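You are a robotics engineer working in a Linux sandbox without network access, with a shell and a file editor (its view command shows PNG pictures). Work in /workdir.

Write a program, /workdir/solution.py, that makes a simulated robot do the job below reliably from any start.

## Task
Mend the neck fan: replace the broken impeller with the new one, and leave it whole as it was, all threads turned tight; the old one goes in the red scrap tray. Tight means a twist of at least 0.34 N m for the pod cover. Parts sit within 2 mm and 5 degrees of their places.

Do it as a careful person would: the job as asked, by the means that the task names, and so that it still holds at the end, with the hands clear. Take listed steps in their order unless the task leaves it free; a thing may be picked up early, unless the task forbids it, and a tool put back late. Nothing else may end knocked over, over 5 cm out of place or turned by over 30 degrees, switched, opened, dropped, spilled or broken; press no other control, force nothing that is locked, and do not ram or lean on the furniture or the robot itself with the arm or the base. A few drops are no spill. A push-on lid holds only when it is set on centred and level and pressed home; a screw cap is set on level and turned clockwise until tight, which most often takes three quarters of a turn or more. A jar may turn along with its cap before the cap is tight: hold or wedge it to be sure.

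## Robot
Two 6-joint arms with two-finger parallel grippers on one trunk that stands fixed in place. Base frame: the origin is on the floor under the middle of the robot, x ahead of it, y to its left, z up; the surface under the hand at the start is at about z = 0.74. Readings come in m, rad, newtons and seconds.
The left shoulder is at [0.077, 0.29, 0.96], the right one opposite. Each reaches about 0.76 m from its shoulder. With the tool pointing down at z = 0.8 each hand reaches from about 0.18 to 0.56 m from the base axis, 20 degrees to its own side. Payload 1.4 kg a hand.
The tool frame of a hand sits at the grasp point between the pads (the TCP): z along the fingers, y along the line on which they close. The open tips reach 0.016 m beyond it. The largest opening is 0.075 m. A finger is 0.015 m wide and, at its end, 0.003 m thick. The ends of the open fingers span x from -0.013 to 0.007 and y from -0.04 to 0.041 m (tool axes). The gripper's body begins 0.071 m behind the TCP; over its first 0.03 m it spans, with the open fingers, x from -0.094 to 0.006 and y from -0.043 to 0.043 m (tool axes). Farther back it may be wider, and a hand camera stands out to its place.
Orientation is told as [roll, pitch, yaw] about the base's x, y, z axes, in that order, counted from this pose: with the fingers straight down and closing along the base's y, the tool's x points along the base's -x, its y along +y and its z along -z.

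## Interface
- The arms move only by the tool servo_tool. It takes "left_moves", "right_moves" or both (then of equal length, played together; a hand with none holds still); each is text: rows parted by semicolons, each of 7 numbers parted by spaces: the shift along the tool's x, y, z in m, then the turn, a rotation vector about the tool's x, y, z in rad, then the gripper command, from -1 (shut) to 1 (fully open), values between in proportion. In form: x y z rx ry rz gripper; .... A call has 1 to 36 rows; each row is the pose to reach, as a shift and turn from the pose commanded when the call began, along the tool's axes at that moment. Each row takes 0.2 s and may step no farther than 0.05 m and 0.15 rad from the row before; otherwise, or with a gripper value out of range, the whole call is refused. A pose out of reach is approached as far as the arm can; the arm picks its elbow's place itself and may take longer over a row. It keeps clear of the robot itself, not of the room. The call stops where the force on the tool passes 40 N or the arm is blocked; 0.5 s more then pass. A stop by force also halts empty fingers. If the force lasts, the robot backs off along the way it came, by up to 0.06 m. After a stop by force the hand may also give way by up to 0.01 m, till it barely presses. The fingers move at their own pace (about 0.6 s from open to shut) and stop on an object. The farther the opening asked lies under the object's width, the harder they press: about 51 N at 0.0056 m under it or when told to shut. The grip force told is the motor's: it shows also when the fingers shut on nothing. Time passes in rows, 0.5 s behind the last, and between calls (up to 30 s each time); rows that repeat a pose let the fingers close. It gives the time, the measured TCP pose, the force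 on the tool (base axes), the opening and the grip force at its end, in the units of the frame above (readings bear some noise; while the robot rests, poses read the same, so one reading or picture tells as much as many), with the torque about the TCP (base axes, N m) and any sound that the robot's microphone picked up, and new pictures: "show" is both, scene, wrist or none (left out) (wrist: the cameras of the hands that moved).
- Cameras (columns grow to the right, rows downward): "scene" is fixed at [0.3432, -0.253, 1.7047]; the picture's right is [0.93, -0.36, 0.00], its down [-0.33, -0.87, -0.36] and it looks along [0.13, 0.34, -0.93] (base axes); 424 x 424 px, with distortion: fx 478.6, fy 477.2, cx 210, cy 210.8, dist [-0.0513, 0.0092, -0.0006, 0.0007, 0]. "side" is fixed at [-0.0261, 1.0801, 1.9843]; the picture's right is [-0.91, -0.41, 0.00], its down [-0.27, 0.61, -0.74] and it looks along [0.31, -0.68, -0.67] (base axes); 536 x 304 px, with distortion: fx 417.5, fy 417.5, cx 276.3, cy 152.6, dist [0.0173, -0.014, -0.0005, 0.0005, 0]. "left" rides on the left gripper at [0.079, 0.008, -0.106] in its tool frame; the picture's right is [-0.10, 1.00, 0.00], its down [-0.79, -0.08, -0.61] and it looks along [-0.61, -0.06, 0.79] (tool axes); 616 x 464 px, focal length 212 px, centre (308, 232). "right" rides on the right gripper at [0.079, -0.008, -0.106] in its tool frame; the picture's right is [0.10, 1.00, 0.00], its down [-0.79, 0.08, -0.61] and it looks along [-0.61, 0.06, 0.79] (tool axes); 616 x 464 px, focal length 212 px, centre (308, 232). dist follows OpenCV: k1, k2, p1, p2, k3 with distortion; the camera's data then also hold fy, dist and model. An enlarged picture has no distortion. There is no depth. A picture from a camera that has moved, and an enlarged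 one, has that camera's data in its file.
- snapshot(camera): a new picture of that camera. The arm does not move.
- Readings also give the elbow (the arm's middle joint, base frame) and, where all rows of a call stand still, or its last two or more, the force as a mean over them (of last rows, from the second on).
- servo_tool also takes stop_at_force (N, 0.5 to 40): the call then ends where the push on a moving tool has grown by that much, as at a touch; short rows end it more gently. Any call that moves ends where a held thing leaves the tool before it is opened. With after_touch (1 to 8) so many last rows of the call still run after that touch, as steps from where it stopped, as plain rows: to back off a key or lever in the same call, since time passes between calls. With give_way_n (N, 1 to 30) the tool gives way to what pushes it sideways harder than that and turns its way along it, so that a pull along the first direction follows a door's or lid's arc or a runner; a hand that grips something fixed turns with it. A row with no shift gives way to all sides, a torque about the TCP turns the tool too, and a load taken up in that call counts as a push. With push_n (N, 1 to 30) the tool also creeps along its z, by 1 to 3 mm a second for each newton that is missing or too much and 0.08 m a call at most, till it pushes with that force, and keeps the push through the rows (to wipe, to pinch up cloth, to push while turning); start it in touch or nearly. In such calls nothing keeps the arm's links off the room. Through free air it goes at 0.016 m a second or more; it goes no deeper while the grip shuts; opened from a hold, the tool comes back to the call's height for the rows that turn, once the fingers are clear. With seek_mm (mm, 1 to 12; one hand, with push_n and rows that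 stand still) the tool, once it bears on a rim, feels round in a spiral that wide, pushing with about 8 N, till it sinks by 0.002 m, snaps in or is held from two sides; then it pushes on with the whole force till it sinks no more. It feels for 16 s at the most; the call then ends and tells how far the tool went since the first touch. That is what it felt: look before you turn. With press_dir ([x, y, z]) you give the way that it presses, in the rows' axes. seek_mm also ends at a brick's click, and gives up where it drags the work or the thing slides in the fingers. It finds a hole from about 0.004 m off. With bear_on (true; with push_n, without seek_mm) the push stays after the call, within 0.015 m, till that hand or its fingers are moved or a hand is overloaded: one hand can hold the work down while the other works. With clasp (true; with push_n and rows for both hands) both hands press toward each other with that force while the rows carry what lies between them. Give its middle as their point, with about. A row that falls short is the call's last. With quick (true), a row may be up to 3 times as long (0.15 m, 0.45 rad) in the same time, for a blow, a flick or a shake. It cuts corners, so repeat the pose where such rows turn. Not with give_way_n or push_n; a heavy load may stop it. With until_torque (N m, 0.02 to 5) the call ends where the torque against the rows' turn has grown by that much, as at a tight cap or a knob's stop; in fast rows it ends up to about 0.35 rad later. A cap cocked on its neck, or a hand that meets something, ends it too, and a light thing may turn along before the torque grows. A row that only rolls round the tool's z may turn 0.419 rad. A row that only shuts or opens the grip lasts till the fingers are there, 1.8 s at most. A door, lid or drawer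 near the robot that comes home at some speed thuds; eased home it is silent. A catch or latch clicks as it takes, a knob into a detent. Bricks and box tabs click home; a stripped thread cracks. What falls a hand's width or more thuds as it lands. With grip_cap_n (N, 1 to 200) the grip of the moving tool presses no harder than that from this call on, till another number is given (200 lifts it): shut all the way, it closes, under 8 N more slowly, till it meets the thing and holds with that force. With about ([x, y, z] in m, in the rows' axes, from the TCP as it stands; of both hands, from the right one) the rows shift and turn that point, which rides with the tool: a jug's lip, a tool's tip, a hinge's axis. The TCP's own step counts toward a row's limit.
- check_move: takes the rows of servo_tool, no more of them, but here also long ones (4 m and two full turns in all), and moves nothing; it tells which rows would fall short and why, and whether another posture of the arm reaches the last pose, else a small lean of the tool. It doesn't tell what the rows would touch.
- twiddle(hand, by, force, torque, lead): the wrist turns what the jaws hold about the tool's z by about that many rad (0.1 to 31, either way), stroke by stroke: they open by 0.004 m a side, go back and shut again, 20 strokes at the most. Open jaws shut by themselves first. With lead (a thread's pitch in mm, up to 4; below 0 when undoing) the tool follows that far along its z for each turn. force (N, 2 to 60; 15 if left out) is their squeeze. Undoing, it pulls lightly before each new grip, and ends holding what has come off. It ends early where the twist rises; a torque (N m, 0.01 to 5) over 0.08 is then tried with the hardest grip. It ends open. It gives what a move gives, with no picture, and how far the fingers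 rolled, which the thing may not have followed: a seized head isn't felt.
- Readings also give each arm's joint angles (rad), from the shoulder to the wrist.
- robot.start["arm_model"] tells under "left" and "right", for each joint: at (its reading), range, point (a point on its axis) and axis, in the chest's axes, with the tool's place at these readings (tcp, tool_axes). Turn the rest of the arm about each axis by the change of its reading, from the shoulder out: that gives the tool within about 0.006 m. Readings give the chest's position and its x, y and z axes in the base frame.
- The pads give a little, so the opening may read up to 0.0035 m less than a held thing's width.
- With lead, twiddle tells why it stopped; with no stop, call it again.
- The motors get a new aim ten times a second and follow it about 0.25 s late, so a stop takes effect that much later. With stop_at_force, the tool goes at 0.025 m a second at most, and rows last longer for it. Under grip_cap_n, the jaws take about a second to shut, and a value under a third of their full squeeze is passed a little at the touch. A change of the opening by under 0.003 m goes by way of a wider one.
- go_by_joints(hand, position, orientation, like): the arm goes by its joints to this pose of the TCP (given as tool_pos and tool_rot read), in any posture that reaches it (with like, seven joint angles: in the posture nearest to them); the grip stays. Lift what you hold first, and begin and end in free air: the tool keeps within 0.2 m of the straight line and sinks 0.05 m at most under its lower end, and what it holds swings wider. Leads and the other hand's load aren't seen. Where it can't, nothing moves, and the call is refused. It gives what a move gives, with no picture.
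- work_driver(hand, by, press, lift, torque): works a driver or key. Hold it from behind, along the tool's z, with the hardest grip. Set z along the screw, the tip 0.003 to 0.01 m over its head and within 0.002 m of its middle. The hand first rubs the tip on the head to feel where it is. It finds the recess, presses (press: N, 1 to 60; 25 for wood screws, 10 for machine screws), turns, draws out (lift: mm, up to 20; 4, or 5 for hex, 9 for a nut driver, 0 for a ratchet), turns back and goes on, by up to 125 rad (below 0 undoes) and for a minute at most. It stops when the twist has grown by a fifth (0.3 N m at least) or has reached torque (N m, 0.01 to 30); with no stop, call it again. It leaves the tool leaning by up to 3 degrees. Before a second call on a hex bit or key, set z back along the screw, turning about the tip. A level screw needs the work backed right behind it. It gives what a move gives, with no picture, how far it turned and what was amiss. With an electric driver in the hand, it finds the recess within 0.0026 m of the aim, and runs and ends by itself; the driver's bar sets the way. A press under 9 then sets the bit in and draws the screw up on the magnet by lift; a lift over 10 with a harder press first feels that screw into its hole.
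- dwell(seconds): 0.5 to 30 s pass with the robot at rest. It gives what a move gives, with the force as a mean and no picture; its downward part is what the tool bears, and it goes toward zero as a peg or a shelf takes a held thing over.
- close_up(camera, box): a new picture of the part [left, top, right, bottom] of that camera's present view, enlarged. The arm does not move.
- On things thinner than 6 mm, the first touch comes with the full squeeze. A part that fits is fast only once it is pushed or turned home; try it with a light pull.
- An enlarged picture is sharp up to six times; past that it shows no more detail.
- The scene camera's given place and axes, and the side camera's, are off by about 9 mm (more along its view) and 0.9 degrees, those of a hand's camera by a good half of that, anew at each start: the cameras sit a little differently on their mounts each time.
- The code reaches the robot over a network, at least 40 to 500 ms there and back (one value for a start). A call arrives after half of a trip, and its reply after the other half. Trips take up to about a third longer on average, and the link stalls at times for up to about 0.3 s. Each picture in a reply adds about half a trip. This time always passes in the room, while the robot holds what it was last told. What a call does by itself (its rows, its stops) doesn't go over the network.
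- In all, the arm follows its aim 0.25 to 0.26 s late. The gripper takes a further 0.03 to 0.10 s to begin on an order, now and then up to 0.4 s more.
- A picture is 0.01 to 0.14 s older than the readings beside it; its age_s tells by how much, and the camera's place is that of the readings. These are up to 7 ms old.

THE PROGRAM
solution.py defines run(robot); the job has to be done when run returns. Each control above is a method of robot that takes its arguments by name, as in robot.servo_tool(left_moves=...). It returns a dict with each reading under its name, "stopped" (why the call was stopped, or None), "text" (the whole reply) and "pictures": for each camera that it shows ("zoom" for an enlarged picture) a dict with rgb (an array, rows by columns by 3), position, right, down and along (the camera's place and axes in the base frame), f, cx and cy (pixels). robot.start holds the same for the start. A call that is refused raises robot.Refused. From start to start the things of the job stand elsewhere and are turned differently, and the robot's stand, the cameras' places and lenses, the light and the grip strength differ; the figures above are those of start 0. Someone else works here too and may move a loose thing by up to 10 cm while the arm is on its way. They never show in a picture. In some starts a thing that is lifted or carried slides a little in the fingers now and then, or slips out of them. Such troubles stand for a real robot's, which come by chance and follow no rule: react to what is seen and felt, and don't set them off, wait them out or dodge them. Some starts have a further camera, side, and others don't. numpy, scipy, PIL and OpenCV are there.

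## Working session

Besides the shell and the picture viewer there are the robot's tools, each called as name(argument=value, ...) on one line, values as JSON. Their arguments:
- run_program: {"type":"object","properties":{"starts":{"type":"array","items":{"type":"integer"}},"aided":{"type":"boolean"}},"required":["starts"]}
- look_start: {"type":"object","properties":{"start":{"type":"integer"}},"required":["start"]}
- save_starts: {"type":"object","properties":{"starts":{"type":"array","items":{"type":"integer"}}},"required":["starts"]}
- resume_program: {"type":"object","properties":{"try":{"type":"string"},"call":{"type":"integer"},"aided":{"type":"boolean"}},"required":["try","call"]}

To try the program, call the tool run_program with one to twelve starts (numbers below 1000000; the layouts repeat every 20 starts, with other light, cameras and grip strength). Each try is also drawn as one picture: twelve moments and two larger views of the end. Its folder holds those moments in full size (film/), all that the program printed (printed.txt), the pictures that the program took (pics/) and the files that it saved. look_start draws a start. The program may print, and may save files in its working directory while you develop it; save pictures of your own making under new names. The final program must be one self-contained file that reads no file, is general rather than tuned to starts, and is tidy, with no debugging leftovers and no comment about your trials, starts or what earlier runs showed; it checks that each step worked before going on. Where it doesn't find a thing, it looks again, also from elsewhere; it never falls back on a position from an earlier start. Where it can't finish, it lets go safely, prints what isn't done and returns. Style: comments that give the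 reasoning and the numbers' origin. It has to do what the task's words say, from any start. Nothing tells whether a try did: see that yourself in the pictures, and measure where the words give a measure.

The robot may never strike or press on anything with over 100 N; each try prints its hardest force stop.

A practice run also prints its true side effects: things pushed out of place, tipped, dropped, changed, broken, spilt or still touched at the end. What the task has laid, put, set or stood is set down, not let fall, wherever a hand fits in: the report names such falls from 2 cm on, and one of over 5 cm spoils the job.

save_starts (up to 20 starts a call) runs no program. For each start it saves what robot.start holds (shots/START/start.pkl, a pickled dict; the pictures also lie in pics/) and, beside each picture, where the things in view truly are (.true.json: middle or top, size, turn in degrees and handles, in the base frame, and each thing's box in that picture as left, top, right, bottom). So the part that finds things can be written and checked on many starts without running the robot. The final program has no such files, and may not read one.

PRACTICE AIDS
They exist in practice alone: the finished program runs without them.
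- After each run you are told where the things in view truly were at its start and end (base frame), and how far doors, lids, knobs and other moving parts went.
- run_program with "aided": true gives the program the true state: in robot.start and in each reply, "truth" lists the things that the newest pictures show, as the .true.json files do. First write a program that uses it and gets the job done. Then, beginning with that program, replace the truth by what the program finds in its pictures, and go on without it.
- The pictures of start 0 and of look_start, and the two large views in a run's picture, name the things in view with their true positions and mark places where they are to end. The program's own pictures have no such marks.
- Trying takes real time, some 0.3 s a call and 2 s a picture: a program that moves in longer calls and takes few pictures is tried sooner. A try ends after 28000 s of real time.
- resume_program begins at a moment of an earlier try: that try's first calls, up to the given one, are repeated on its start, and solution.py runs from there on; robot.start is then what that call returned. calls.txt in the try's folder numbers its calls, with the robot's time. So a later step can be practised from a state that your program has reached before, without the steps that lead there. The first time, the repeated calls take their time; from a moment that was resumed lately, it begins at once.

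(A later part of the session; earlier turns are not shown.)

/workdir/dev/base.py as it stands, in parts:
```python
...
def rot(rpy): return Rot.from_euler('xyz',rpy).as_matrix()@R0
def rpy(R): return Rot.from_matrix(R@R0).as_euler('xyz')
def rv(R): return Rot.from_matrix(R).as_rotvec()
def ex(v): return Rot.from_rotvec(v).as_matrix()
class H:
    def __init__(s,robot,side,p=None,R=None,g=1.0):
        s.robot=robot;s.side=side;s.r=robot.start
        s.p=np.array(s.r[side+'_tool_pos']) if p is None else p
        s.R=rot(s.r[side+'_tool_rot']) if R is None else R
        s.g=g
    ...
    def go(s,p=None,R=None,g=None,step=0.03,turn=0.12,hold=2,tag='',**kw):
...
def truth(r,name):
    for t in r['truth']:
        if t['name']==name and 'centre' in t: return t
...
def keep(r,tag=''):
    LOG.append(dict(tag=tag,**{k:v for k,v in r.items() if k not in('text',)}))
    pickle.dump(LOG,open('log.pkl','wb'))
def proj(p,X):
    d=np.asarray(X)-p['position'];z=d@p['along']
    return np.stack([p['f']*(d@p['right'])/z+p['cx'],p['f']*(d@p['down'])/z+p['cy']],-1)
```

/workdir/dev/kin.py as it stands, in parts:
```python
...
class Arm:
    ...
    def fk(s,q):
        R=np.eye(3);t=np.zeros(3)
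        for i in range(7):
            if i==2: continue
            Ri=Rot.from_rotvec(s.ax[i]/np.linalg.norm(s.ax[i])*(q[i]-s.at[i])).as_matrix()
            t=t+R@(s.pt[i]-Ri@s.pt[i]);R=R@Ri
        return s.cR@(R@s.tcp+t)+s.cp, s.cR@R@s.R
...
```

View /workdir/v/a.png

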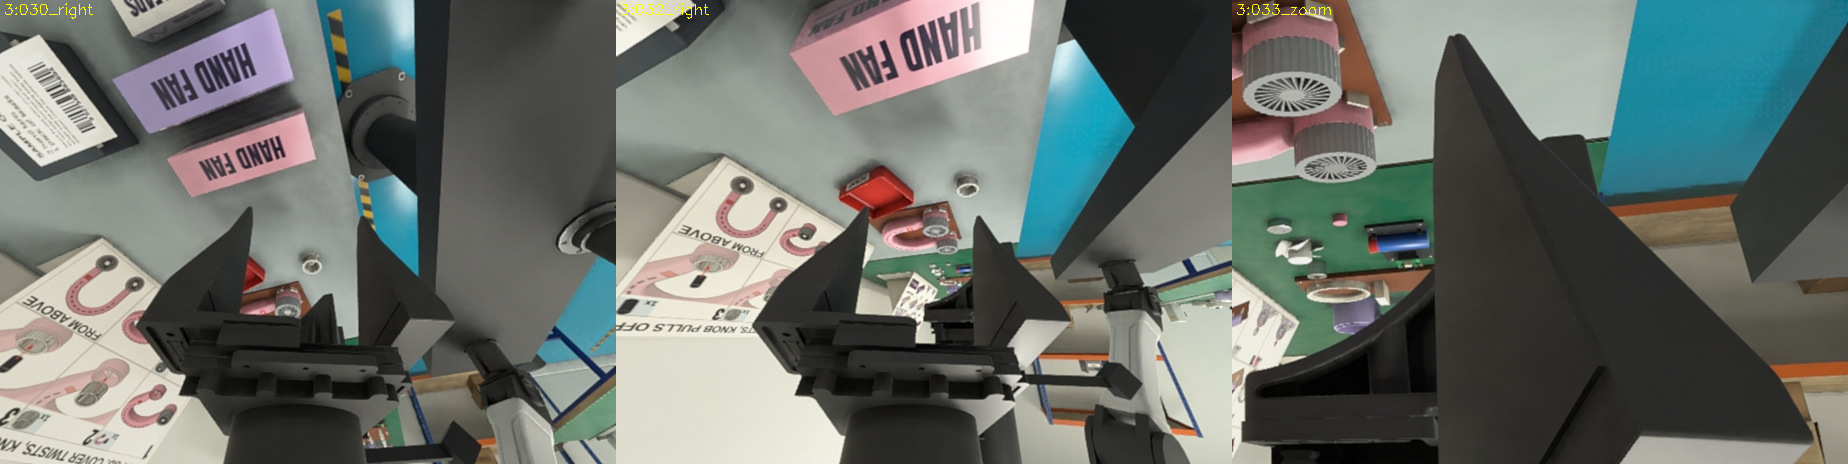

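```bash
cd /workdir; cat > dev/b1.py <<'EOF'
import sys; sys.path.insert(0,'dev')
from base import *
from scipy.optimize import least_squares
L=pickle.load(open('runs/004_start3/log.pkl','rb'))
V=[r for r in L if r['tag']=='view']
def brown(rgb):
    f=rgb.astype(np.float32)+4
    r,g,b=f[...,0],f[...,1],f[...,2]
    return (r>1.35*g)&(g>1.15*b)&(r<2.6*g)&(r>35)
t=[]
for r in V[:12]:
    p=r['pictures']['left'];im=p['rgb'].copy();m=brown(im)
    im[m]=(255,255,0);t.append(cv2.resize(im[...,::-1],None,fx=.7,fy=.7))
cv2.imwrite('v/a.png',np.vstack([np.hstack(t[k:k+4]) for k in range(0,12,4)]))
im=V[2]['pictures']['left']['rgb']
cv2.imwrite('v/b.png',cv2.resize(im[90:300,230:560,::-1],None,fx=4,fy=4,interpolation=cv2.INTER_CUBIC))
EOF
python3 dev/b1.py
```

```text
(no output)
```

View /workdir/v/a.png

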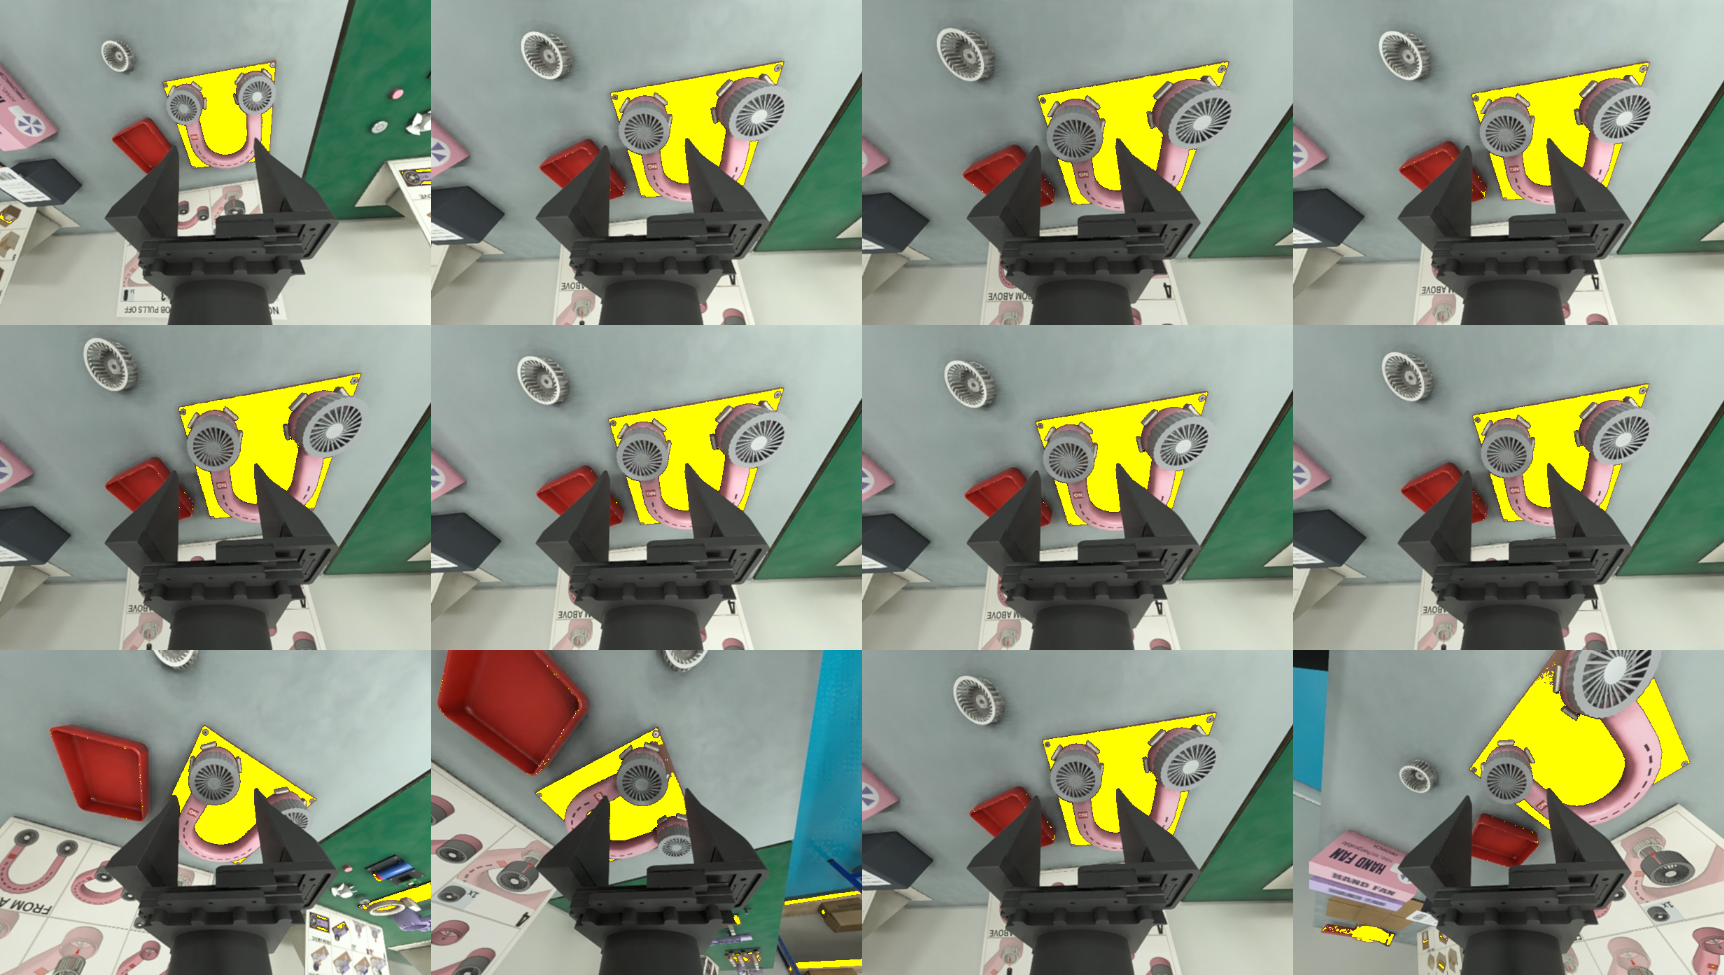

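View /workdir/v/b.png

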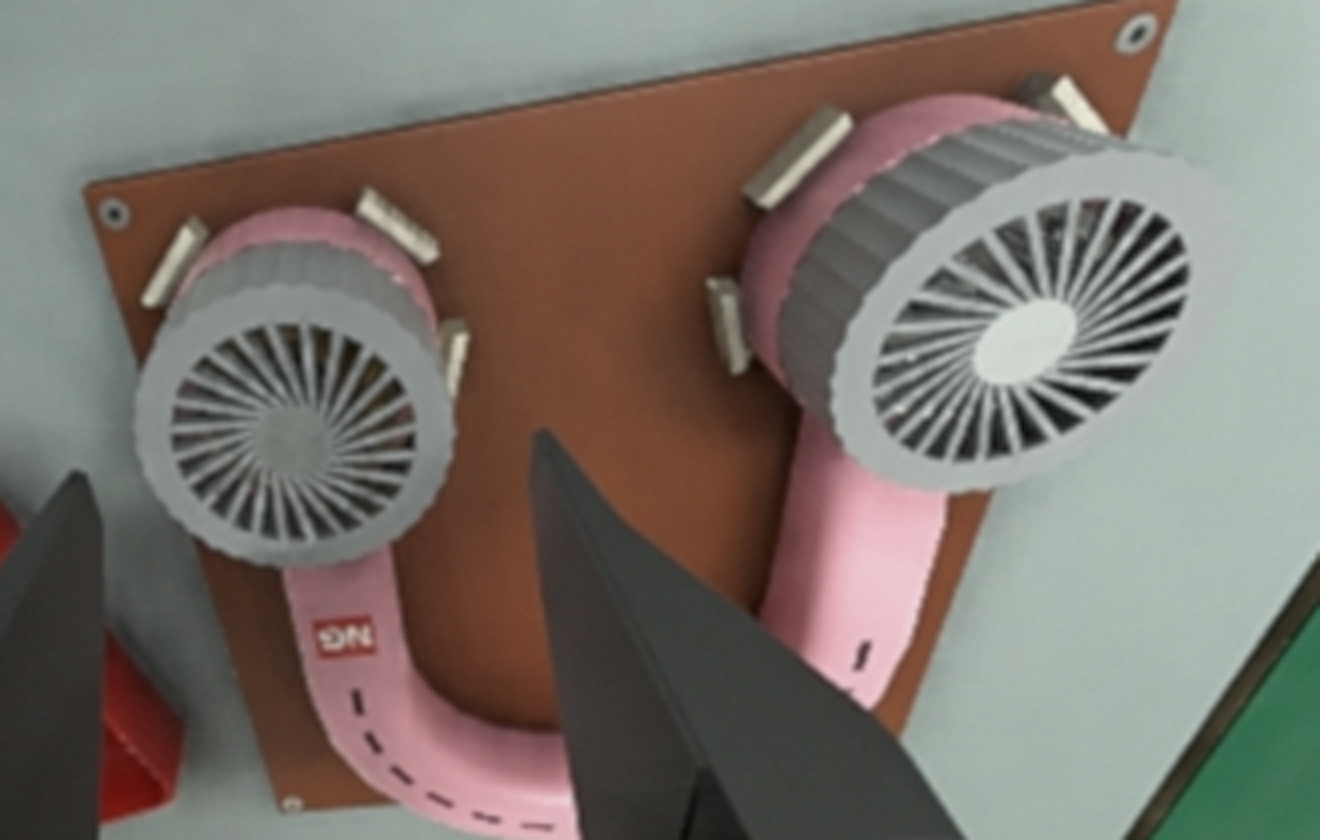

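```bash
cd /workdir; cat > dev/b2.py <<'EOF'
import sys; sys.path.insert(0,'dev')
from base import *
from scipy.optimize import least_squares
from scipy import ndimage as ndi
L=pickle.load(open('runs/004_start3/log.pkl','rb'))
V=[r for r in L if r['tag']=='view']
c0=np.array([0.455,0.123,0])
def ortho(p):
    u,s,vt=np.linalg.svd(np.c_[p['right'],p['down'],p['along']]);return u@vt
def pr(R,t,X,p):
    d=(X-t)@R;return p['f']*d[:,:2]/d[:,2:]+[p['cx'],p['cy']]
# top views
t=[]
for i in (0,2,11,16):
    p=V[i]['pictures']['left'];R=ortho(p)
    g=np.mgrid[-.1:.25:.0008,-.1:.25:.0008].reshape(2,-1).T
    uv=pr(R,p['position'],np.c_[g,np.full(len(g),.746)]+c0,p).reshape(438,438,2).astype(np.float32)
    im=cv2.remap(p['rgb'],uv[...,0],uv[...,1],cv2.INTER_LINEAR)[...,::-1].copy()
    for k in range(-2,5):
        a=int((k*.05+.1)/.0008);cv2.line(im,(a,0),(a,438),(0,255,255) if k else (255,0,0));cv2.line(im,(0,a),(438,a),(0,255,255) if k else (255,0,0))
    t.append(im)
cv2.imwrite('v/a.png',np.hstack(t))
EOF
python3 dev/b2.py
```

```text
(no output)
```

View /workdir/v/a.png

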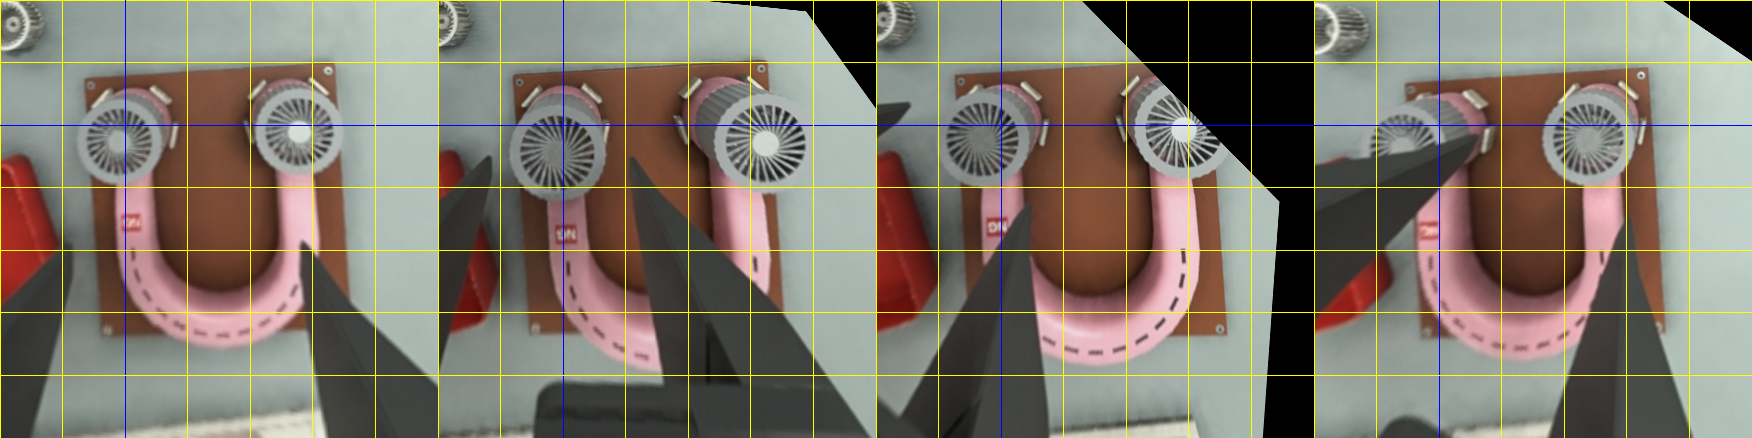

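```bash
cd /workdir; cat > dev/vis0.py <<'EOF'
from base import *
from scipy.optimize import least_squares
from scipy import ndimage as ndi
def T(R=None,p=None):
    M=np.eye(4)
    if R is not None:M[:3,:3]=R
    if p is not None:M[:3,3]=p
    return M
inv=np.linalg.inv
def app(M,X): return np.asarray(X)@M[:3,:3].T+M[:3,3]
def camT(p):
    u,s,vt=np.linalg.svd(np.c_[p['right'],p['down'],p['along']]);return T(u@vt,p['position'])
def toolT(r,side): return T(rot(r[side+'_tool_rot']),r[side+'_tool_pos'])
def pix(p,Xc): return p['f']*Xc[...,:2]/Xc[...,2:]+[p['cx'],p['cy']]-0.5
def samp(img,uv): return ndi.map_coordinates(img,[uv[...,1],uv[...,0]],order=1,mode='nearest')
def edges(img,uv,n,rng,pol=1,sig=0.7):
    s=np.arange(-rng-1.5,rng+1.51,0.25)
    prof=samp(img,uv[:,None]+s[None,:,None]*n[:,None])
    g=ndi.gaussian_filter1d(prof,sig*4,axis=1,order=1,mode='nearest')*4
    g=np.abs(g) if pol==0 else g*pol
    k=6+np.argmax(g[:,6:-6],axis=1);i=np.arange(len(k))
    a,b,c=g[i,k-1],g[i,k],g[i,k+1]
    ok=(b>=a)&(b>=c)
    off=s[k]+0.25*np.clip((a-c)/(2*(a-2*b+c)-1e-9),-1,1)
    return uv+off[:,None]*n,np.where(ok,b,0)
def D(x): return T(ex(x[:3]),x[3:6])
EOF
cat > dev/b3.py <<'EOF'
import sys; sys.path.insert(0,'dev')
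from vis0 import *
L=pickle.load(open('runs/004_start3/log.pkl','rb'))
V=[r for r in L if r['tag']=='view']
c0=np.array([0.455,0.123,0])
P0=dict(x0=-.043,x1=.167,y0=-.038,y1=.162,ins=.006,rs=.0033,zs=.7465,rg=.0235,rh=.0075,zh=.792,ox=0.)
names=list(P0)
def model(P,cam):
    # returns list of (name,X,X+outward)
    out=[]
    u=np.linspace(.03,.97,40)
    cs=np.array([[P['x0'],P['y0']],[P['x0'],P['y1']],[P['x1'],P['y1']],[P['x1'],P['y0']]]);ns=np.array([[-1,0],[0,1],[1,0],[0,-1.]])
    for k in range(4):
        a,b=cs[k],cs[(k+1)%4];z=.74 if (cam[:2]-a)@ns[k]>0 else .746
        X=np.c_[a+u[:,None]*(b-a),np.full(40,z)];out.append(('edge',X,np.tile(np.r_[(b-a)/np.linalg.norm(b-a),0],(40,1)),np.tile(np.r_[ns[k],0],(40,1))))
    def circ(nm,c,r,n):
        t=np.arange(n)*2*np.pi/n;o=np.c_[np.cos(t),np.sin(t),0*t]
        out.append((nm,c+r*o,np.c_[-o[:,1],o[:,0],0*t],o))
    for k in range(4):
        circ('screw',np.r_[cs[k]-P['ins']*(ns[k]+ns[k-1]),P['zs']],P['rs'],12)
    for y in (0,.124):
        circ('grille',np.r_[P['ox']*(y>0),y,.792],P['rg'],100)
    return out
def measure(p,C,P,rng):
    f=p['rgb'].astype(np.float32);r,g,b=f[...,0]+4,f[...,1]+4,f[...,2]+4
    br=((r>1.3*g)&(g>1.12*b)&(r<2.6*g)&(r>35)).astype(np.float32)
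    gr=((r<1.15*g)&(g>60)&(g<1.3*r)).astype(np.float32)
    Ci=inv(C);M=[]
    for nm,X,t,o in model(P,C[:3,3]):
        Xc=app(Ci,X);uv=pix(p,Xc);tt=pix(p,app(Ci,X+1e-4*t))-uv;oo=pix(p,app(Ci,X+1e-4*o))-uv
        n=np.c_[tt[:,1],-tt[:,0]];n/=np.linalg.norm(n,axis=1)[:,None];n*=np.sign((n*oo).sum(1))[:,None]
        ins=(Xc[:,2]>.02)&(uv>4).all(1)&(uv<[611,459]).all(1)
        if nm=='edge':
            if rng>4: e,s=edges(samp2(gr-br),uv,n,rng,1,1.5);ok=s>.3
            else: e,s=edges(g,uv,n,rng,1);ok=s>6
            ok&=(samp(br,e-4*n)>.5)&(samp(gr,e+3*n)>.5)
        elif nm=='screw':
            e,s=edges(g,uv,n,min(rng,1.5),-1,.5);ok=(s>8)&(samp(br,e+2*n)>.5)&(rng<4)
        else:
            e,s=edges(g,uv,n,min(rng,3),1);ok=(s>12)&(rng<4)&(samp(g,e+3*n)>100)
            ok&=s>np.percentile(s,60)
        M.append((e,n,ok&ins))
    return M
samp2=lambda a:a
def resid(p,C,P,M,cam):
    Ci=inv(C)
    return np.concatenate([((pix(p,app(Ci,X[ok]))-e[ok])*n[ok]).sum(1) for (nm,X,t,o),(e,n,ok) in zip(model(P,cam),M)])
pics=[r['pictures']['left'] for r in V]
Cs=[T(p=-c0)@camT(p) for p in pics];P=dict(P0)
for it,rng in enumerate((30,20,10,5,3,3,2,2,1.5)):
    Ms=[measure(p,C,P,rng) for p,C in zip(pics,Cs)]
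    free=names if it>=4 else []
    free=[n for n in free if n not in('rh','zh','ox')]
    def f(x):
        Q=dict(P,**{n:P[n]+x[i] for i,n in enumerate(free)});x=x[len(free):].reshape(-1,6)
        return np.concatenate([resid(p,C@D(xx),Q,M,C[:3,3]) for p,C,M,xx in zip(pics,Cs,Ms,x)]+[(x*[3,3,3,30,30,30]).ravel()])
    from scipy.sparse import lil_matrix
    cnt=[sum(m[2].sum() for m in M) for M in Ms];nf=len(free)
    S=lil_matrix((sum(cnt)+6*len(Cs),nf+6*len(Cs)));S[:,:nf]=1;a=0
    for i,c in enumerate(cnt): S[a:a+c,nf+6*i:nf+6*i+6]=1;a+=c;S[sum(cnt)+6*i:sum(cnt)+6*i+6,nf+6*i:nf+6*i+6]=1
    x=np.zeros(nf+6*len(Cs))
    for k in range(6):
        r=f(x);J=np.zeros((len(r),len(x)));Sd=S.toarray()
        for j in range(nf): d=x.copy();d[j]+=1e-6;J[:,j]=(f(d)-r)/1e-6
        for j in range(6):
            d=x.copy();d[nf+j::6]+=1e-6;g=(f(d)-r)/1e-6
            J[:,nf+j::6]=g[:,None]*Sd[:,nf+j::6]
        w=1/(1+(r/max(.25,rng/5))**2);w[sum(cnt):]=1
        x-=np.linalg.solve(J.T@(J*w[:,None])+1e-6*np.eye(len(x)),J.T@(w*r))
    P=dict(P,**{n:P[n]+x[i] for i,n in enumerate(free)});Cs=[C@D(xx) for C,xx in zip(Cs,x[nf:].reshape(-1,6))]
    print(rng,sum(cnt),np.median(np.abs(r)),{k:round(float(v)*1e3,2) for k,v in P.items()} if it>6 else '')
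for r,p,C,c in zip(V,pics,Cs,cnt):
    Tt=toolT(r,'left');X=inv(Tt)@camT(p);Tr=T(p=c0)@C@inv(X)
    print(c,Tt[:3,3],np.round(rpy(Tt[:3,:3]),2),'dp',np.round((Tr[:3,3]-Tt[:3,3])*1e3,1),'dr',np.round(np.degrees(rv(Tr[:3,:3]@Tt[:3,:3].T)),2))
print(X)
pickle.dump((P,Cs),open('dev/ba1.pkl','wb'))
t=[]
for i in (2,9,12,15):
    im=cv2.resize(pics[i]['rgb'][...,::-1],None,fx=1.5,fy=1.5)
    for e,n,ok in Ms[i]:
        for q in e[ok]: cv2.circle(im,tuple(np.round((q+.5)*1.5-.5).astype(int)),1,(0,255,0),-1)
    t.append(im[:520])
cv2.imwrite('v/a.png',np.vstack([np.hstack(t[:2]),np.hstack(t[2:])]))
EOF
time python3 dev/b3.py
```

```text
30 1702 0.2068563642834821 
20 1745 0.1653714292618791 
10 1730 0.1320609208855526 
5 1694 0.12231353697707079 
3 3159 0.15083528585496722 
3 3530 0.09987887318511837 
2 3511 0.09805706202905665 
2 3507 0.09681265658776969 {'x0': -39.58, 'x1': 174.13, 'y0': -39.75, 'y1': 163.72, 'ins': 5.74, 'rs': 3.11, 'zs': 746.67, 'rg': 22.71, 'rh': 7.5, 'zh': 792.0, 'ox': 0.0}
1.5 3491 0.09397720430937881 {'x0': -39.58, 'x1': 174.12, 'y0': -39.76, 'y1': 163.7, 'ins': 5.74, 'rs': 3.12, 'zs': 746.68, 'rg': 22.71, 'rh': 7.5, 'zh': 792.0, 'ox': 0.0}
196 [0.456  0.1827 0.9395] [ 0. -0.  0.] dp [1.2 0.9 3.3] dr [-2.31 -0.47 -3.88]
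201 [0.4535 0.1247 0.8402] [ 0.   -0.   -0.01] dp [1.7 2.9 3.2] dr [-2.28 -0.16 -3.74]
199 [0.455  0.1249 0.821 ] [ 0.  0. -0.] dp [1.5 2.4 3. ] dr [-2.23 -0.15 -3.81]
199 [0.4538 0.1246 0.8353] [ 0.  0. -0.] dp [1.9 2.8 2.2] dr [-2.28 -0.1  -3.75]
208 [0.4653 0.1239 0.8397] [ 0.   -0.01  0.  ] dp [1.3 1.5 3. ] dr [-2.26 -0.3  -3.93]
201 [0.4539 0.1255 0.8373] [ 0.01  0.01 -0.  ] dp [2.1 3.8 1.9] dr [-2.26 -0.05 -3.61]
200 [0.4525 0.1335 0.8367] [0.01 0.01 0.  ] dp [0.9 1.6 2.2] dr [-2.25 -0.12 -3.84]
203 [0.4551 0.123  0.8397] [ 0. -0. -0.] dp [2.5 3.5 3. ] dr [-2.24 -0.23 -3.65]
159 [0.4541 0.1229 0.8399] [ 0.  -0.   0.7] dp [-1.4  2.6  3.4] dr [-1.81 -0.92 -3.89]
167 [0.4529 0.1239 0.8384] [ 0.   -0.    1.29] dp [-4.3  1.7  3.3] dr [-1.25 -0.97 -3.89]
201 [0.4548 0.1233 0.8418] [-0.   -0.    0.01] dp [2.1 3.9 2.8] dr [-2.27 -0.17 -3.58]
167 [0.4546 0.1239 0.8391] [ 0.   0.  -0.7] dp [3.5 1.1 1.6] dr [-2.32  0.58 -3.58]
102 [0.4549 0.1234 0.8399] [ 0.   0.  -1.4] dp [ 2.7 -2.   1.5] dr [-1.73  1.18 -3.57]
201 [0.4542 0.1229 0.8391] [ 0.    0.01 -0.01] dp [1.3 1.5 2.2] dr [-2.29 -0.06 -3.91]
200 [0.4534 0.1235 0.8395] [-0.   -0.29 -0.  ] dp [-0.6  3.5  2.9] dr [-0.91  0.2  -4.21]
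154 [0.5067 0.1846 0.8613] [ 0.   -0.31  0.  ] dp [-0.4  3.2  3.7] dr [-0.87 -0.26 -4.23]
193 [0.457  0.242  0.8612] [ 0.01 -0.01 -0.5 ] dp [ 2.5 -1.3  2.5] dr [-2.43 -0.1  -3.88]
148 [0.3541 0.1209 0.8298] [ 0.    0.01 -0.01] dp [1.  2.4 3.8] dr [-2.42  0.6  -3.86]
71 [0.3551 0.0234 0.8302] [-0.  -0.  -0.5] dp [-7.  19.6 39.4] dr [-7.29  5.22 -6.51]
121 [0.4548 0.0235 0.8602] [0.   0.   0.79] dp [ -4.1 -22.1  -9.9] dr [10.19  0.03 -3.76]
[[-0.0983 -0.787  -0.6091  0.0787]
 [ 0.9952 -0.0781 -0.0596  0.0073]
 [-0.0007 -0.612   0.7909 -0.1072]
 [ 0.      0.      0.      1.    ]]
real	0m7.060s
user	0m11.592s
sys	0m0.192s
```

View /workdir/v/a.png

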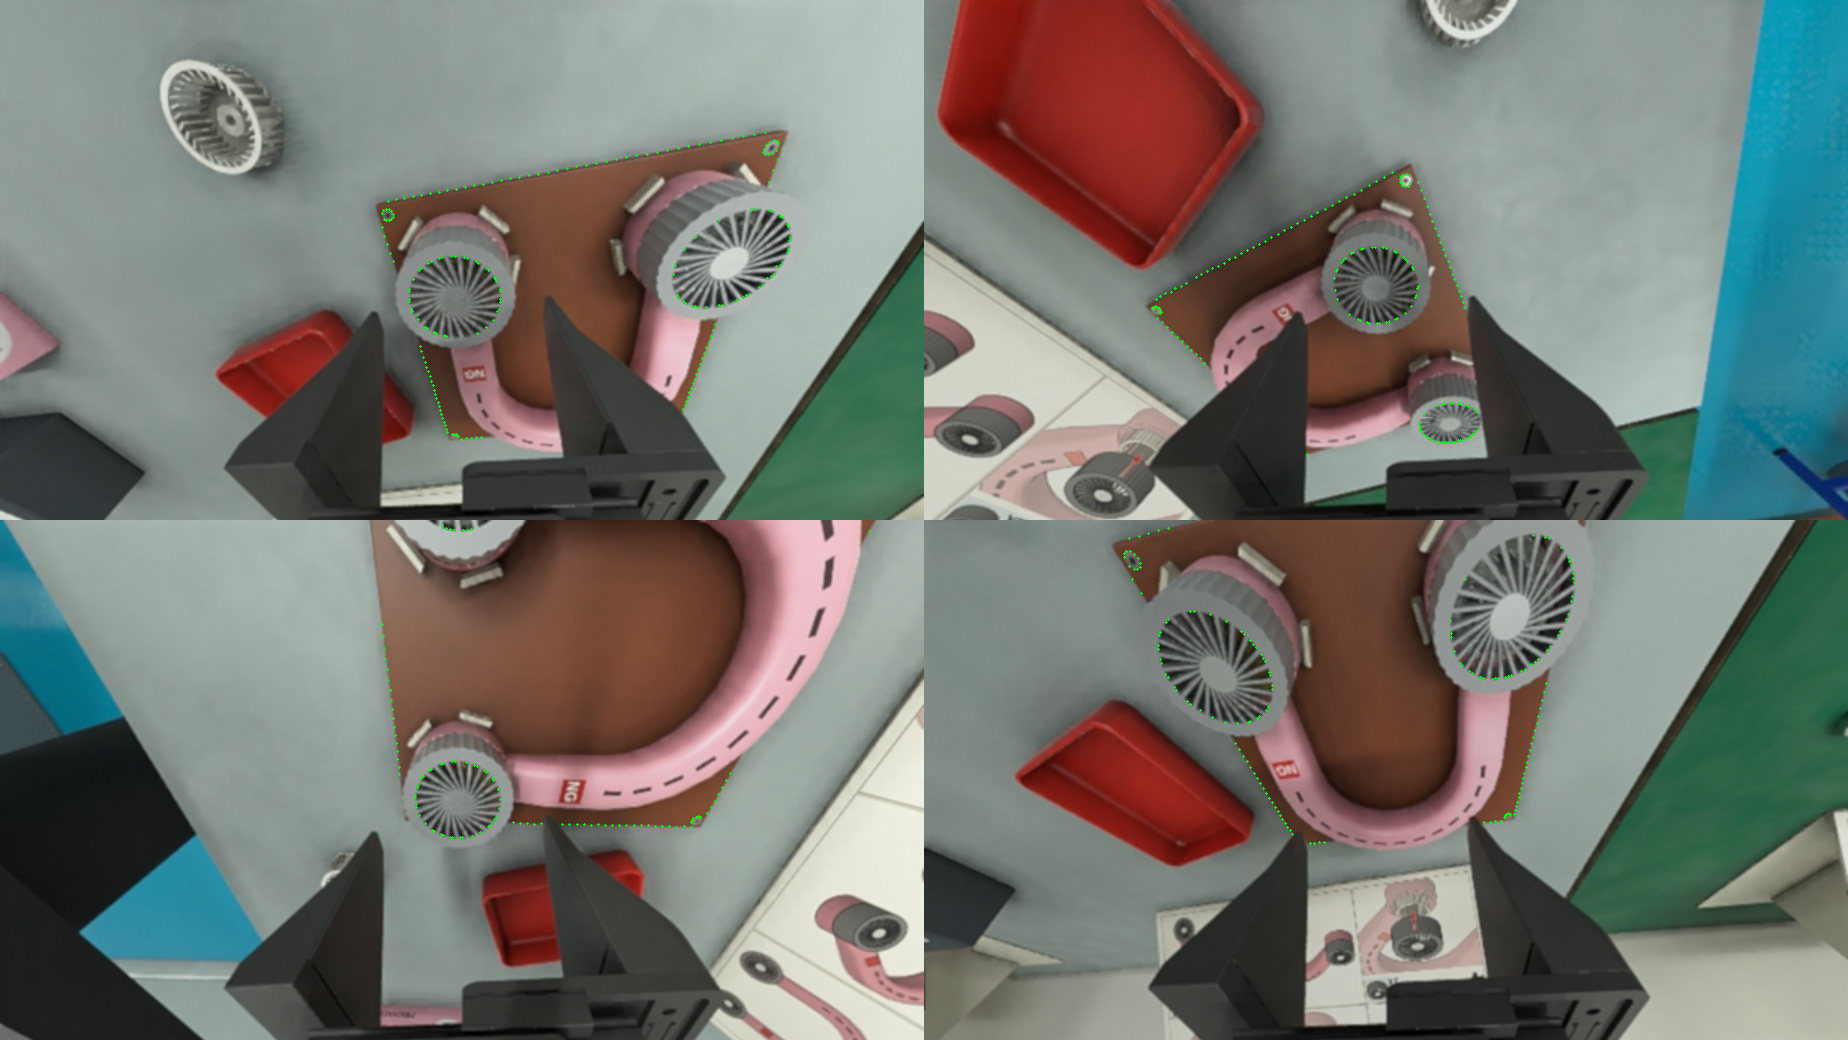

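```bash
cd /workdir; cat > dev/b4.py <<'EOF'
import sys; sys.path.insert(0,'dev')
from vis0 import *
from kin import Arm
L=pickle.load(open('runs/004_start3/log.pkl','rb'))
V=[r for r in L if r['tag']=='view'][:18]
P,Cs=pickle.load(open('dev/ba1.pkl','rb'))
c0=np.array([0.455,0.123,0]);A=Arm(L[0],'left')
idx=[0,1,3,4,5,6]
def pred(r,x):
    q=np.array(r['left_joint angles']);d=np.zeros(7);d[idx]=x[:6]
    a=T(*A.fk(q+d)[::-1])@inv(T(*A.fk(q)[::-1]))
    return a@camT(r['pictures']['left'])@D(x[6:12])
def res(x):
    o=[]
    for r,C in zip(V,Cs):
        Tt=toolT(r,'left');X=inv(Tt)@camT(r['pictures']['left'])
        a=pred(r,x)@inv(X);b=T(p=c0+np.r_[x[12:14],0])@C@inv(X)
        o.append(np.r_[(b[:3,3]-a[:3,3])*1e3,np.degrees(rv(b[:3,:3]@a[:3,:3].T))*5])
    return np.r_[np.ravel(o),x[:6]/.05,x[6:9]/.005,x[9:12]/.003,x[12:]/.0005]
s=least_squares(res,np.zeros(14))
print(np.degrees(s.x[:6]),np.degrees(s.x[6:9]),s.x[9:]*1e3)
R=s.fun[:-14].reshape(-1,6);R[:,3:]/=5
for r,e in zip(V,R):
    q=np.array(r['left_joint angles']);p,Rr=A.fk(q)
    print(np.round(e,2),q[idx],np.round((p-r['left_tool_pos'])*1e3,1))
EOF
python3 dev/b4.py
```

```text
[-0.3737 -0.4419  0.8953 -0.7695 -1.4112 -4.1521] [-0.4088 -0.6174 -0.4827] [ 2.2483  2.4978 -1.2357 -0.0182  0.1071]
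[-0.82 -1.35  0.74 -0.06 -0.19 -0.09] [0.262 0.773 0.916 1.449 1.576 0.264] [ 0.1  0.  -0.2]
[ 0.17  0.39  0.37 -0.02 -0.05  0.04] [0.382 0.881 1.119 1.141 1.574 0.377] [0.1 0.2 0.1]
[ 0.   -0.06  0.14  0.04 -0.05 -0.04] [0.382 0.908 1.147 1.087 1.574 0.377] [-0.2 -0.5  0.3]
[ 0.38  0.28 -0.69  0.   -0.    0.01] [0.382 0.892 1.121 1.133 1.574 0.377] [-0.2  0.3 -0.2]
[-0.4  -0.99  0.12 -0.03 -0.17 -0.14] [0.375 0.93  1.03  1.176 1.574 0.377] [-0.3 -0.2  0.2]
[ 0.54  1.35 -0.91  0.03  0.05  0.15] [0.38  0.894 1.108 1.147 1.574 0.377] [0.2 0.1 0.2]
[-0.56 -0.83 -0.6   0.05  0.   -0.08] [0.365 0.874 1.145 1.131 1.574 0.367] [0.1 0.1 0.7]
[ 0.92  1.06  0.14  0.01 -0.12  0.13] [0.386 0.887 1.11  1.141 1.574 0.38 ] [-0.4 -0.5  0. ]
[ 0.04 -0.44  0.01  0.07 -0.28 -0.11] [0.335 0.798 1.269 1.075 1.573 1.03 ] [-0.2  0.3  0.2]
[-0.46 -0.34 -0.3   0.13 -0.19 -0.12] [0.319 0.696 1.452 0.997 1.573 1.611] [-0.1  0.2  0.5]
[ 0.62  1.32 -0.01 -0.03 -0.02  0.2 ] [0.382 0.88  1.115 1.141 1.571 0.393] [-0.2 -0.  -0.2]
[ 0.36  0.76 -0.59 -0.05  0.02  0.19] [ 0.445  0.902  1.086  1.157  1.571 -0.25 ] [-0.  -0.   0.1]
[-0.02  0.33 -0.17  0.11  0.07  0.22] [ 0.501  0.822  1.227  1.091  1.571 -0.897] [ 0.1 -0.5  0.1]
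[-0.28 -0.95 -0.64  0.    0.05 -0.16] [0.384 0.897 1.096 1.155 1.569 0.377] [-0.  -0.1  0.1]
[-0.35  0.63 -0.07  0.08  0.29 -0.  ] [0.426 0.611 1.58  0.681 1.686 0.407] [-0.3 -0.  -0. ]
[-0.54  0.48  0.68  0.05  0.06  0.02] [0.257 0.682 1.374 0.787 1.649 0.25 ] [-0.2  0.2 -0. ]
[-0.23 -2.07  0.57 -0.15 -0.12 -0.08] [ 0.182  0.726  1.307  1.101  1.574 -0.316] [ 0.2 -0.7  0.2]
[ 0.69 -0.02  1.21 -0.12  0.55 -0.12] [0.487 0.559 1.723 0.871 1.571 0.482] [-0.6  0.5 -0.2]
```

```bash
cd /workdir; cat > dev/e3.py <<'EOF'
def run(robot):
    L=H(robot,'left');Rr=H(robot,'right')
    Rr.go([0.2,-0.4,1.0],rot([0,0,0]))
    sc=robot.start['pictures']['scene']
    P=np.array([0.33,0.02,1.1])
    for o,g in (((-np.pi/2,0,0),1),((-np.pi/2,0,0),-1)):
        keep(L.go(P,rot(o),g=g,hold=4,turn=.14),'p')
        uv=proj(sc,P+L.R@[-0.02,0,-0.025])
        keep(robot.close_up(camera='scene',box=[uv[0]-38,uv[1]-38,uv[0]+38,uv[1]+38]),'z')
    for a in (np.pi/2,):
        keep(L.go(P,rot((-np.pi/2,0,0))@ex([0,0,a]),g=0,hold=4,turn=.14),'p')
        uv=proj(sc,P+L.R@[-0.02,0,-0.025])
        keep(robot.close_up(camera='scene',box=[uv[0]-38,uv[1]-38,uv[0]+38,uv[1]+38]),'z')
EOF
cat dev/base.py dev/e3.py > solution.py
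```

```text
(no output)
```

run_program(starts=[3])

```text
start 3: the program ran to its end; ended at 14 s after 7 calls; force stops 0; side effects: none; picture: runs/005_start3/film.png
truly, at the start (base frame, m): new impeller middle [0.367, 0.03, 0.752], turned -85.0 degrees; pod cover middle [0.455, 0.123, 0.78], turned -90.0 degrees; broken impeller middle [0.455, 0.123, 0.768], turned -90.0 degrees; red scrap tray top [0.543, 0.0, 0.744], turned 16.0 degrees; pink fan box middle [0.385, -0.226, 0.778], turned -91.0 degrees; neck fan body middle [0.522, 0.185, 0.769], turned -90.0 degrees; purple fan box middle [0.385, -0.312, 0.778], turned -90.0 degrees; red scrap tray middle [0.543, 0.0, 0.755], turned 16.0 degrees; scent pad middle [0.503, 0.505, 0.745], turned -90.0 degrees; white lead box middle [0.398, -0.391, 0.76], turned -89.0 degrees; yellow key middle [0.363, 0.575, 0.745], turned -90.0 degrees; blue cell middle [0.453, 0.573, 0.754], turned -90.0 degrees; scent cap middle [0.568, 0.505, 0.745], turned -90.0 degrees; shipping label middle [0.568, -0.34, 0.815], turned -90.0 degrees
truly, at the end (base frame, m): new impeller middle [0.367, 0.03, 0.752], turned -85.0 degrees; retaining knob middle [0.455, 0.123, 0.778], turned -90.0 degrees; pod cover middle [0.455, 0.123, 0.78], turned -90.0 degrees; broken impeller middle [0.455, 0.123, 0.768], turned -90.0 degrees; red scrap tray top [0.543, 0.0, 0.744], turned 16.0 degrees; purple fan box middle [0.385, -0.312, 0.778], turned -90.0 degrees; white lead box middle [0.398, -0.391, 0.76], turned -89.0 degrees; fan carton left bottom flap middle [0.35, -0.55, 0.749], turned to 0.0 degrees (shut 90.0, open 0.0); pink fan box middle [0.385, -0.226, 0.778], turned -91.0 degrees; fan carton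 front bottom flap middle [0.347, -0.57, 0.742], turned to 0.0 degrees (shut 90.0, open 0.0); fan carton left wall middle [0.448, -0.55, 0.749], turned to 2.0 degrees (shut 90.0, open 0.0); fan carton middle [0.448, -0.57, 0.742], turned -90.0 degrees; red scrap tray middle [0.543, 0.0, 0.755], turned 16.0 degrees; shipping label middle [0.568, -0.34, 0.815], turned -90.0 degrees; neck fan body middle [0.522, 0.185, 0.769], turned -90.0 degrees
truly, parts that move: fan carton left bottom flap turns from 90 (shut) to 0 (open) degrees: 0 at the start, 0 to 0 on the way, 0 at the end; fan carton front bottom flap turns from 90 (shut) to 0 (open) degrees: 0 at the start, 0 to 0 on the way, 0 at the end; fan carton left wall turns from 90 (shut) to 0 (open) degrees: 2 at the start, 2 to 2 on the way, 2 at the end
 t=3.6 pos [ 0.1998 -0.4007  0.9997] err mm [-0.2 -0.7 -0.3] deg [-0.4   0.   -0.23] F [-2.5, 1.1, -2.3] M [-0.05, -0.03, -0.06] w 0.0747 0.1 
 t=7.4 pos [0.3289 0.0197 1.1002] err mm [-1.1 -0.3  0.2] deg [ 0.16 -0.11  0.17] F [-0.4, 0.5, 2.6] M [0.04, 0.03, 0.06] w 0.0751 0.0 
 t=9.7 pos [0.3291 0.0196 1.1   ] err mm [-0.9 -0.4  0. ] deg [ 0.16 -0.11  0.  ] F [-2.8, 1.1, -0.3] M [0.01, 0.0, 0.04] w 0.0 37.4 
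 t=13.7 pos [0.3287 0.0201 1.0991] err mm [-1.3  0.1 -0.9] deg [ 0.04  0.5  -0.18] F [3.4, -0.6, 0.7] M [0.03, 0.06, -0.02] w 0.038 0.1
```

```bash
cd /workdir; cat > dev/f1.py <<'EOF'
import sys; sys.path.insert(0,'dev')
from vis0 import *
L=pickle.load(open('runs/005_start3/log.pkl','rb'))
t=[]
for k in range(3):
    Tt=toolT(L[2*k],'left');p=L[2*k+1]['pictures']['zoom'];C=camT(p)
    a,b=np.mgrid[-.09:.04:.0002,-.09:.04:.0002]
    if k<2: X=np.stack([b,0*a+(-.0375 if k==0 else 0)*np.sign(-Tt[2,1]),a],-1)
    else: X=np.stack([0*a,b+.025,a],-1)
    uv=pix(p,app(inv(C)@Tt,X)).astype(np.float32)
    im=cv2.remap(p['rgb'],uv[...,0],uv[...,1],cv2.INTER_CUBIC)[...,::-1]
    im=(255*(im/255.)**.6).astype(np.uint8)
    for j in range(0,650,50):
        c=(255,0,0) if j==450 else (0,200,200)
        im[j,::3]=c;im[::3,j]=c
    t.append(im)
cv2.imwrite('v/a.png',np.hstack(t))
EOF
python3 dev/f1.py
```

```text
(no output)
```

View /workdir/v/a.png

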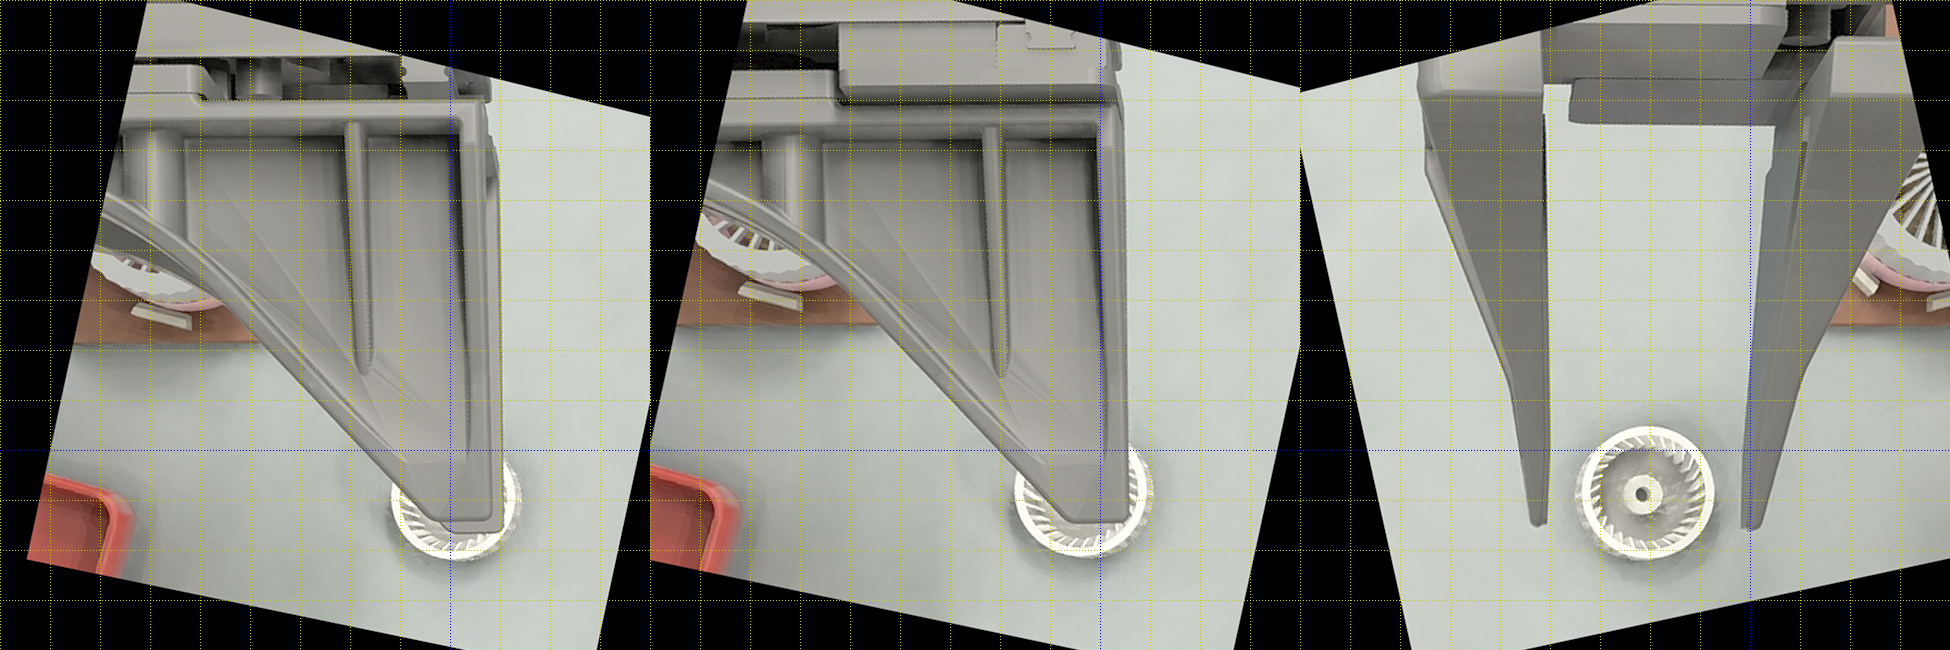

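```bash
cd /workdir; cat > dev/e4.py <<'EOF'
def run(robot):
    L=H(robot,'left');Rr=H(robot,'right')
    keep(robot.start,'start')
    H.show=lambda s,tag='':None
    Rr.go([0.2,-0.4,1.0],rot([0,0,0]))
    c=np.array(truth(robot.start,'pod cover')['centre'])
    for h,P in ((L,[0.29,c[1]-0.1 if c[1]>0.05 else c[1]+0.12,0.86]),(Rr,[0.27,c[1]-0.02 if c[1]<0.05 else -0.05,0.86])):
        h.go([P[0],P[1],0.97],rot([0,0,0]))
        for g in (1,-0.6):
            keep(h.go(P,rot([0,0,0]),g=g,hold=4,show='wrist'),'p'+h.side)
            keep(robot.close_up(camera=h.side,box=[205,170,411,324]),'z'+h.side)
        h.go([P[0],P[1],0.97])
        h.go([0.2,0.4*(1 if h is L else -1),1.0])
    sc=robot.start['pictures']['scene']
    keep(robot.snapshot(camera='scene'),'scene')
EOF
cat dev/base.py dev/e4.py > solution.py
```

```text
(no output)
```

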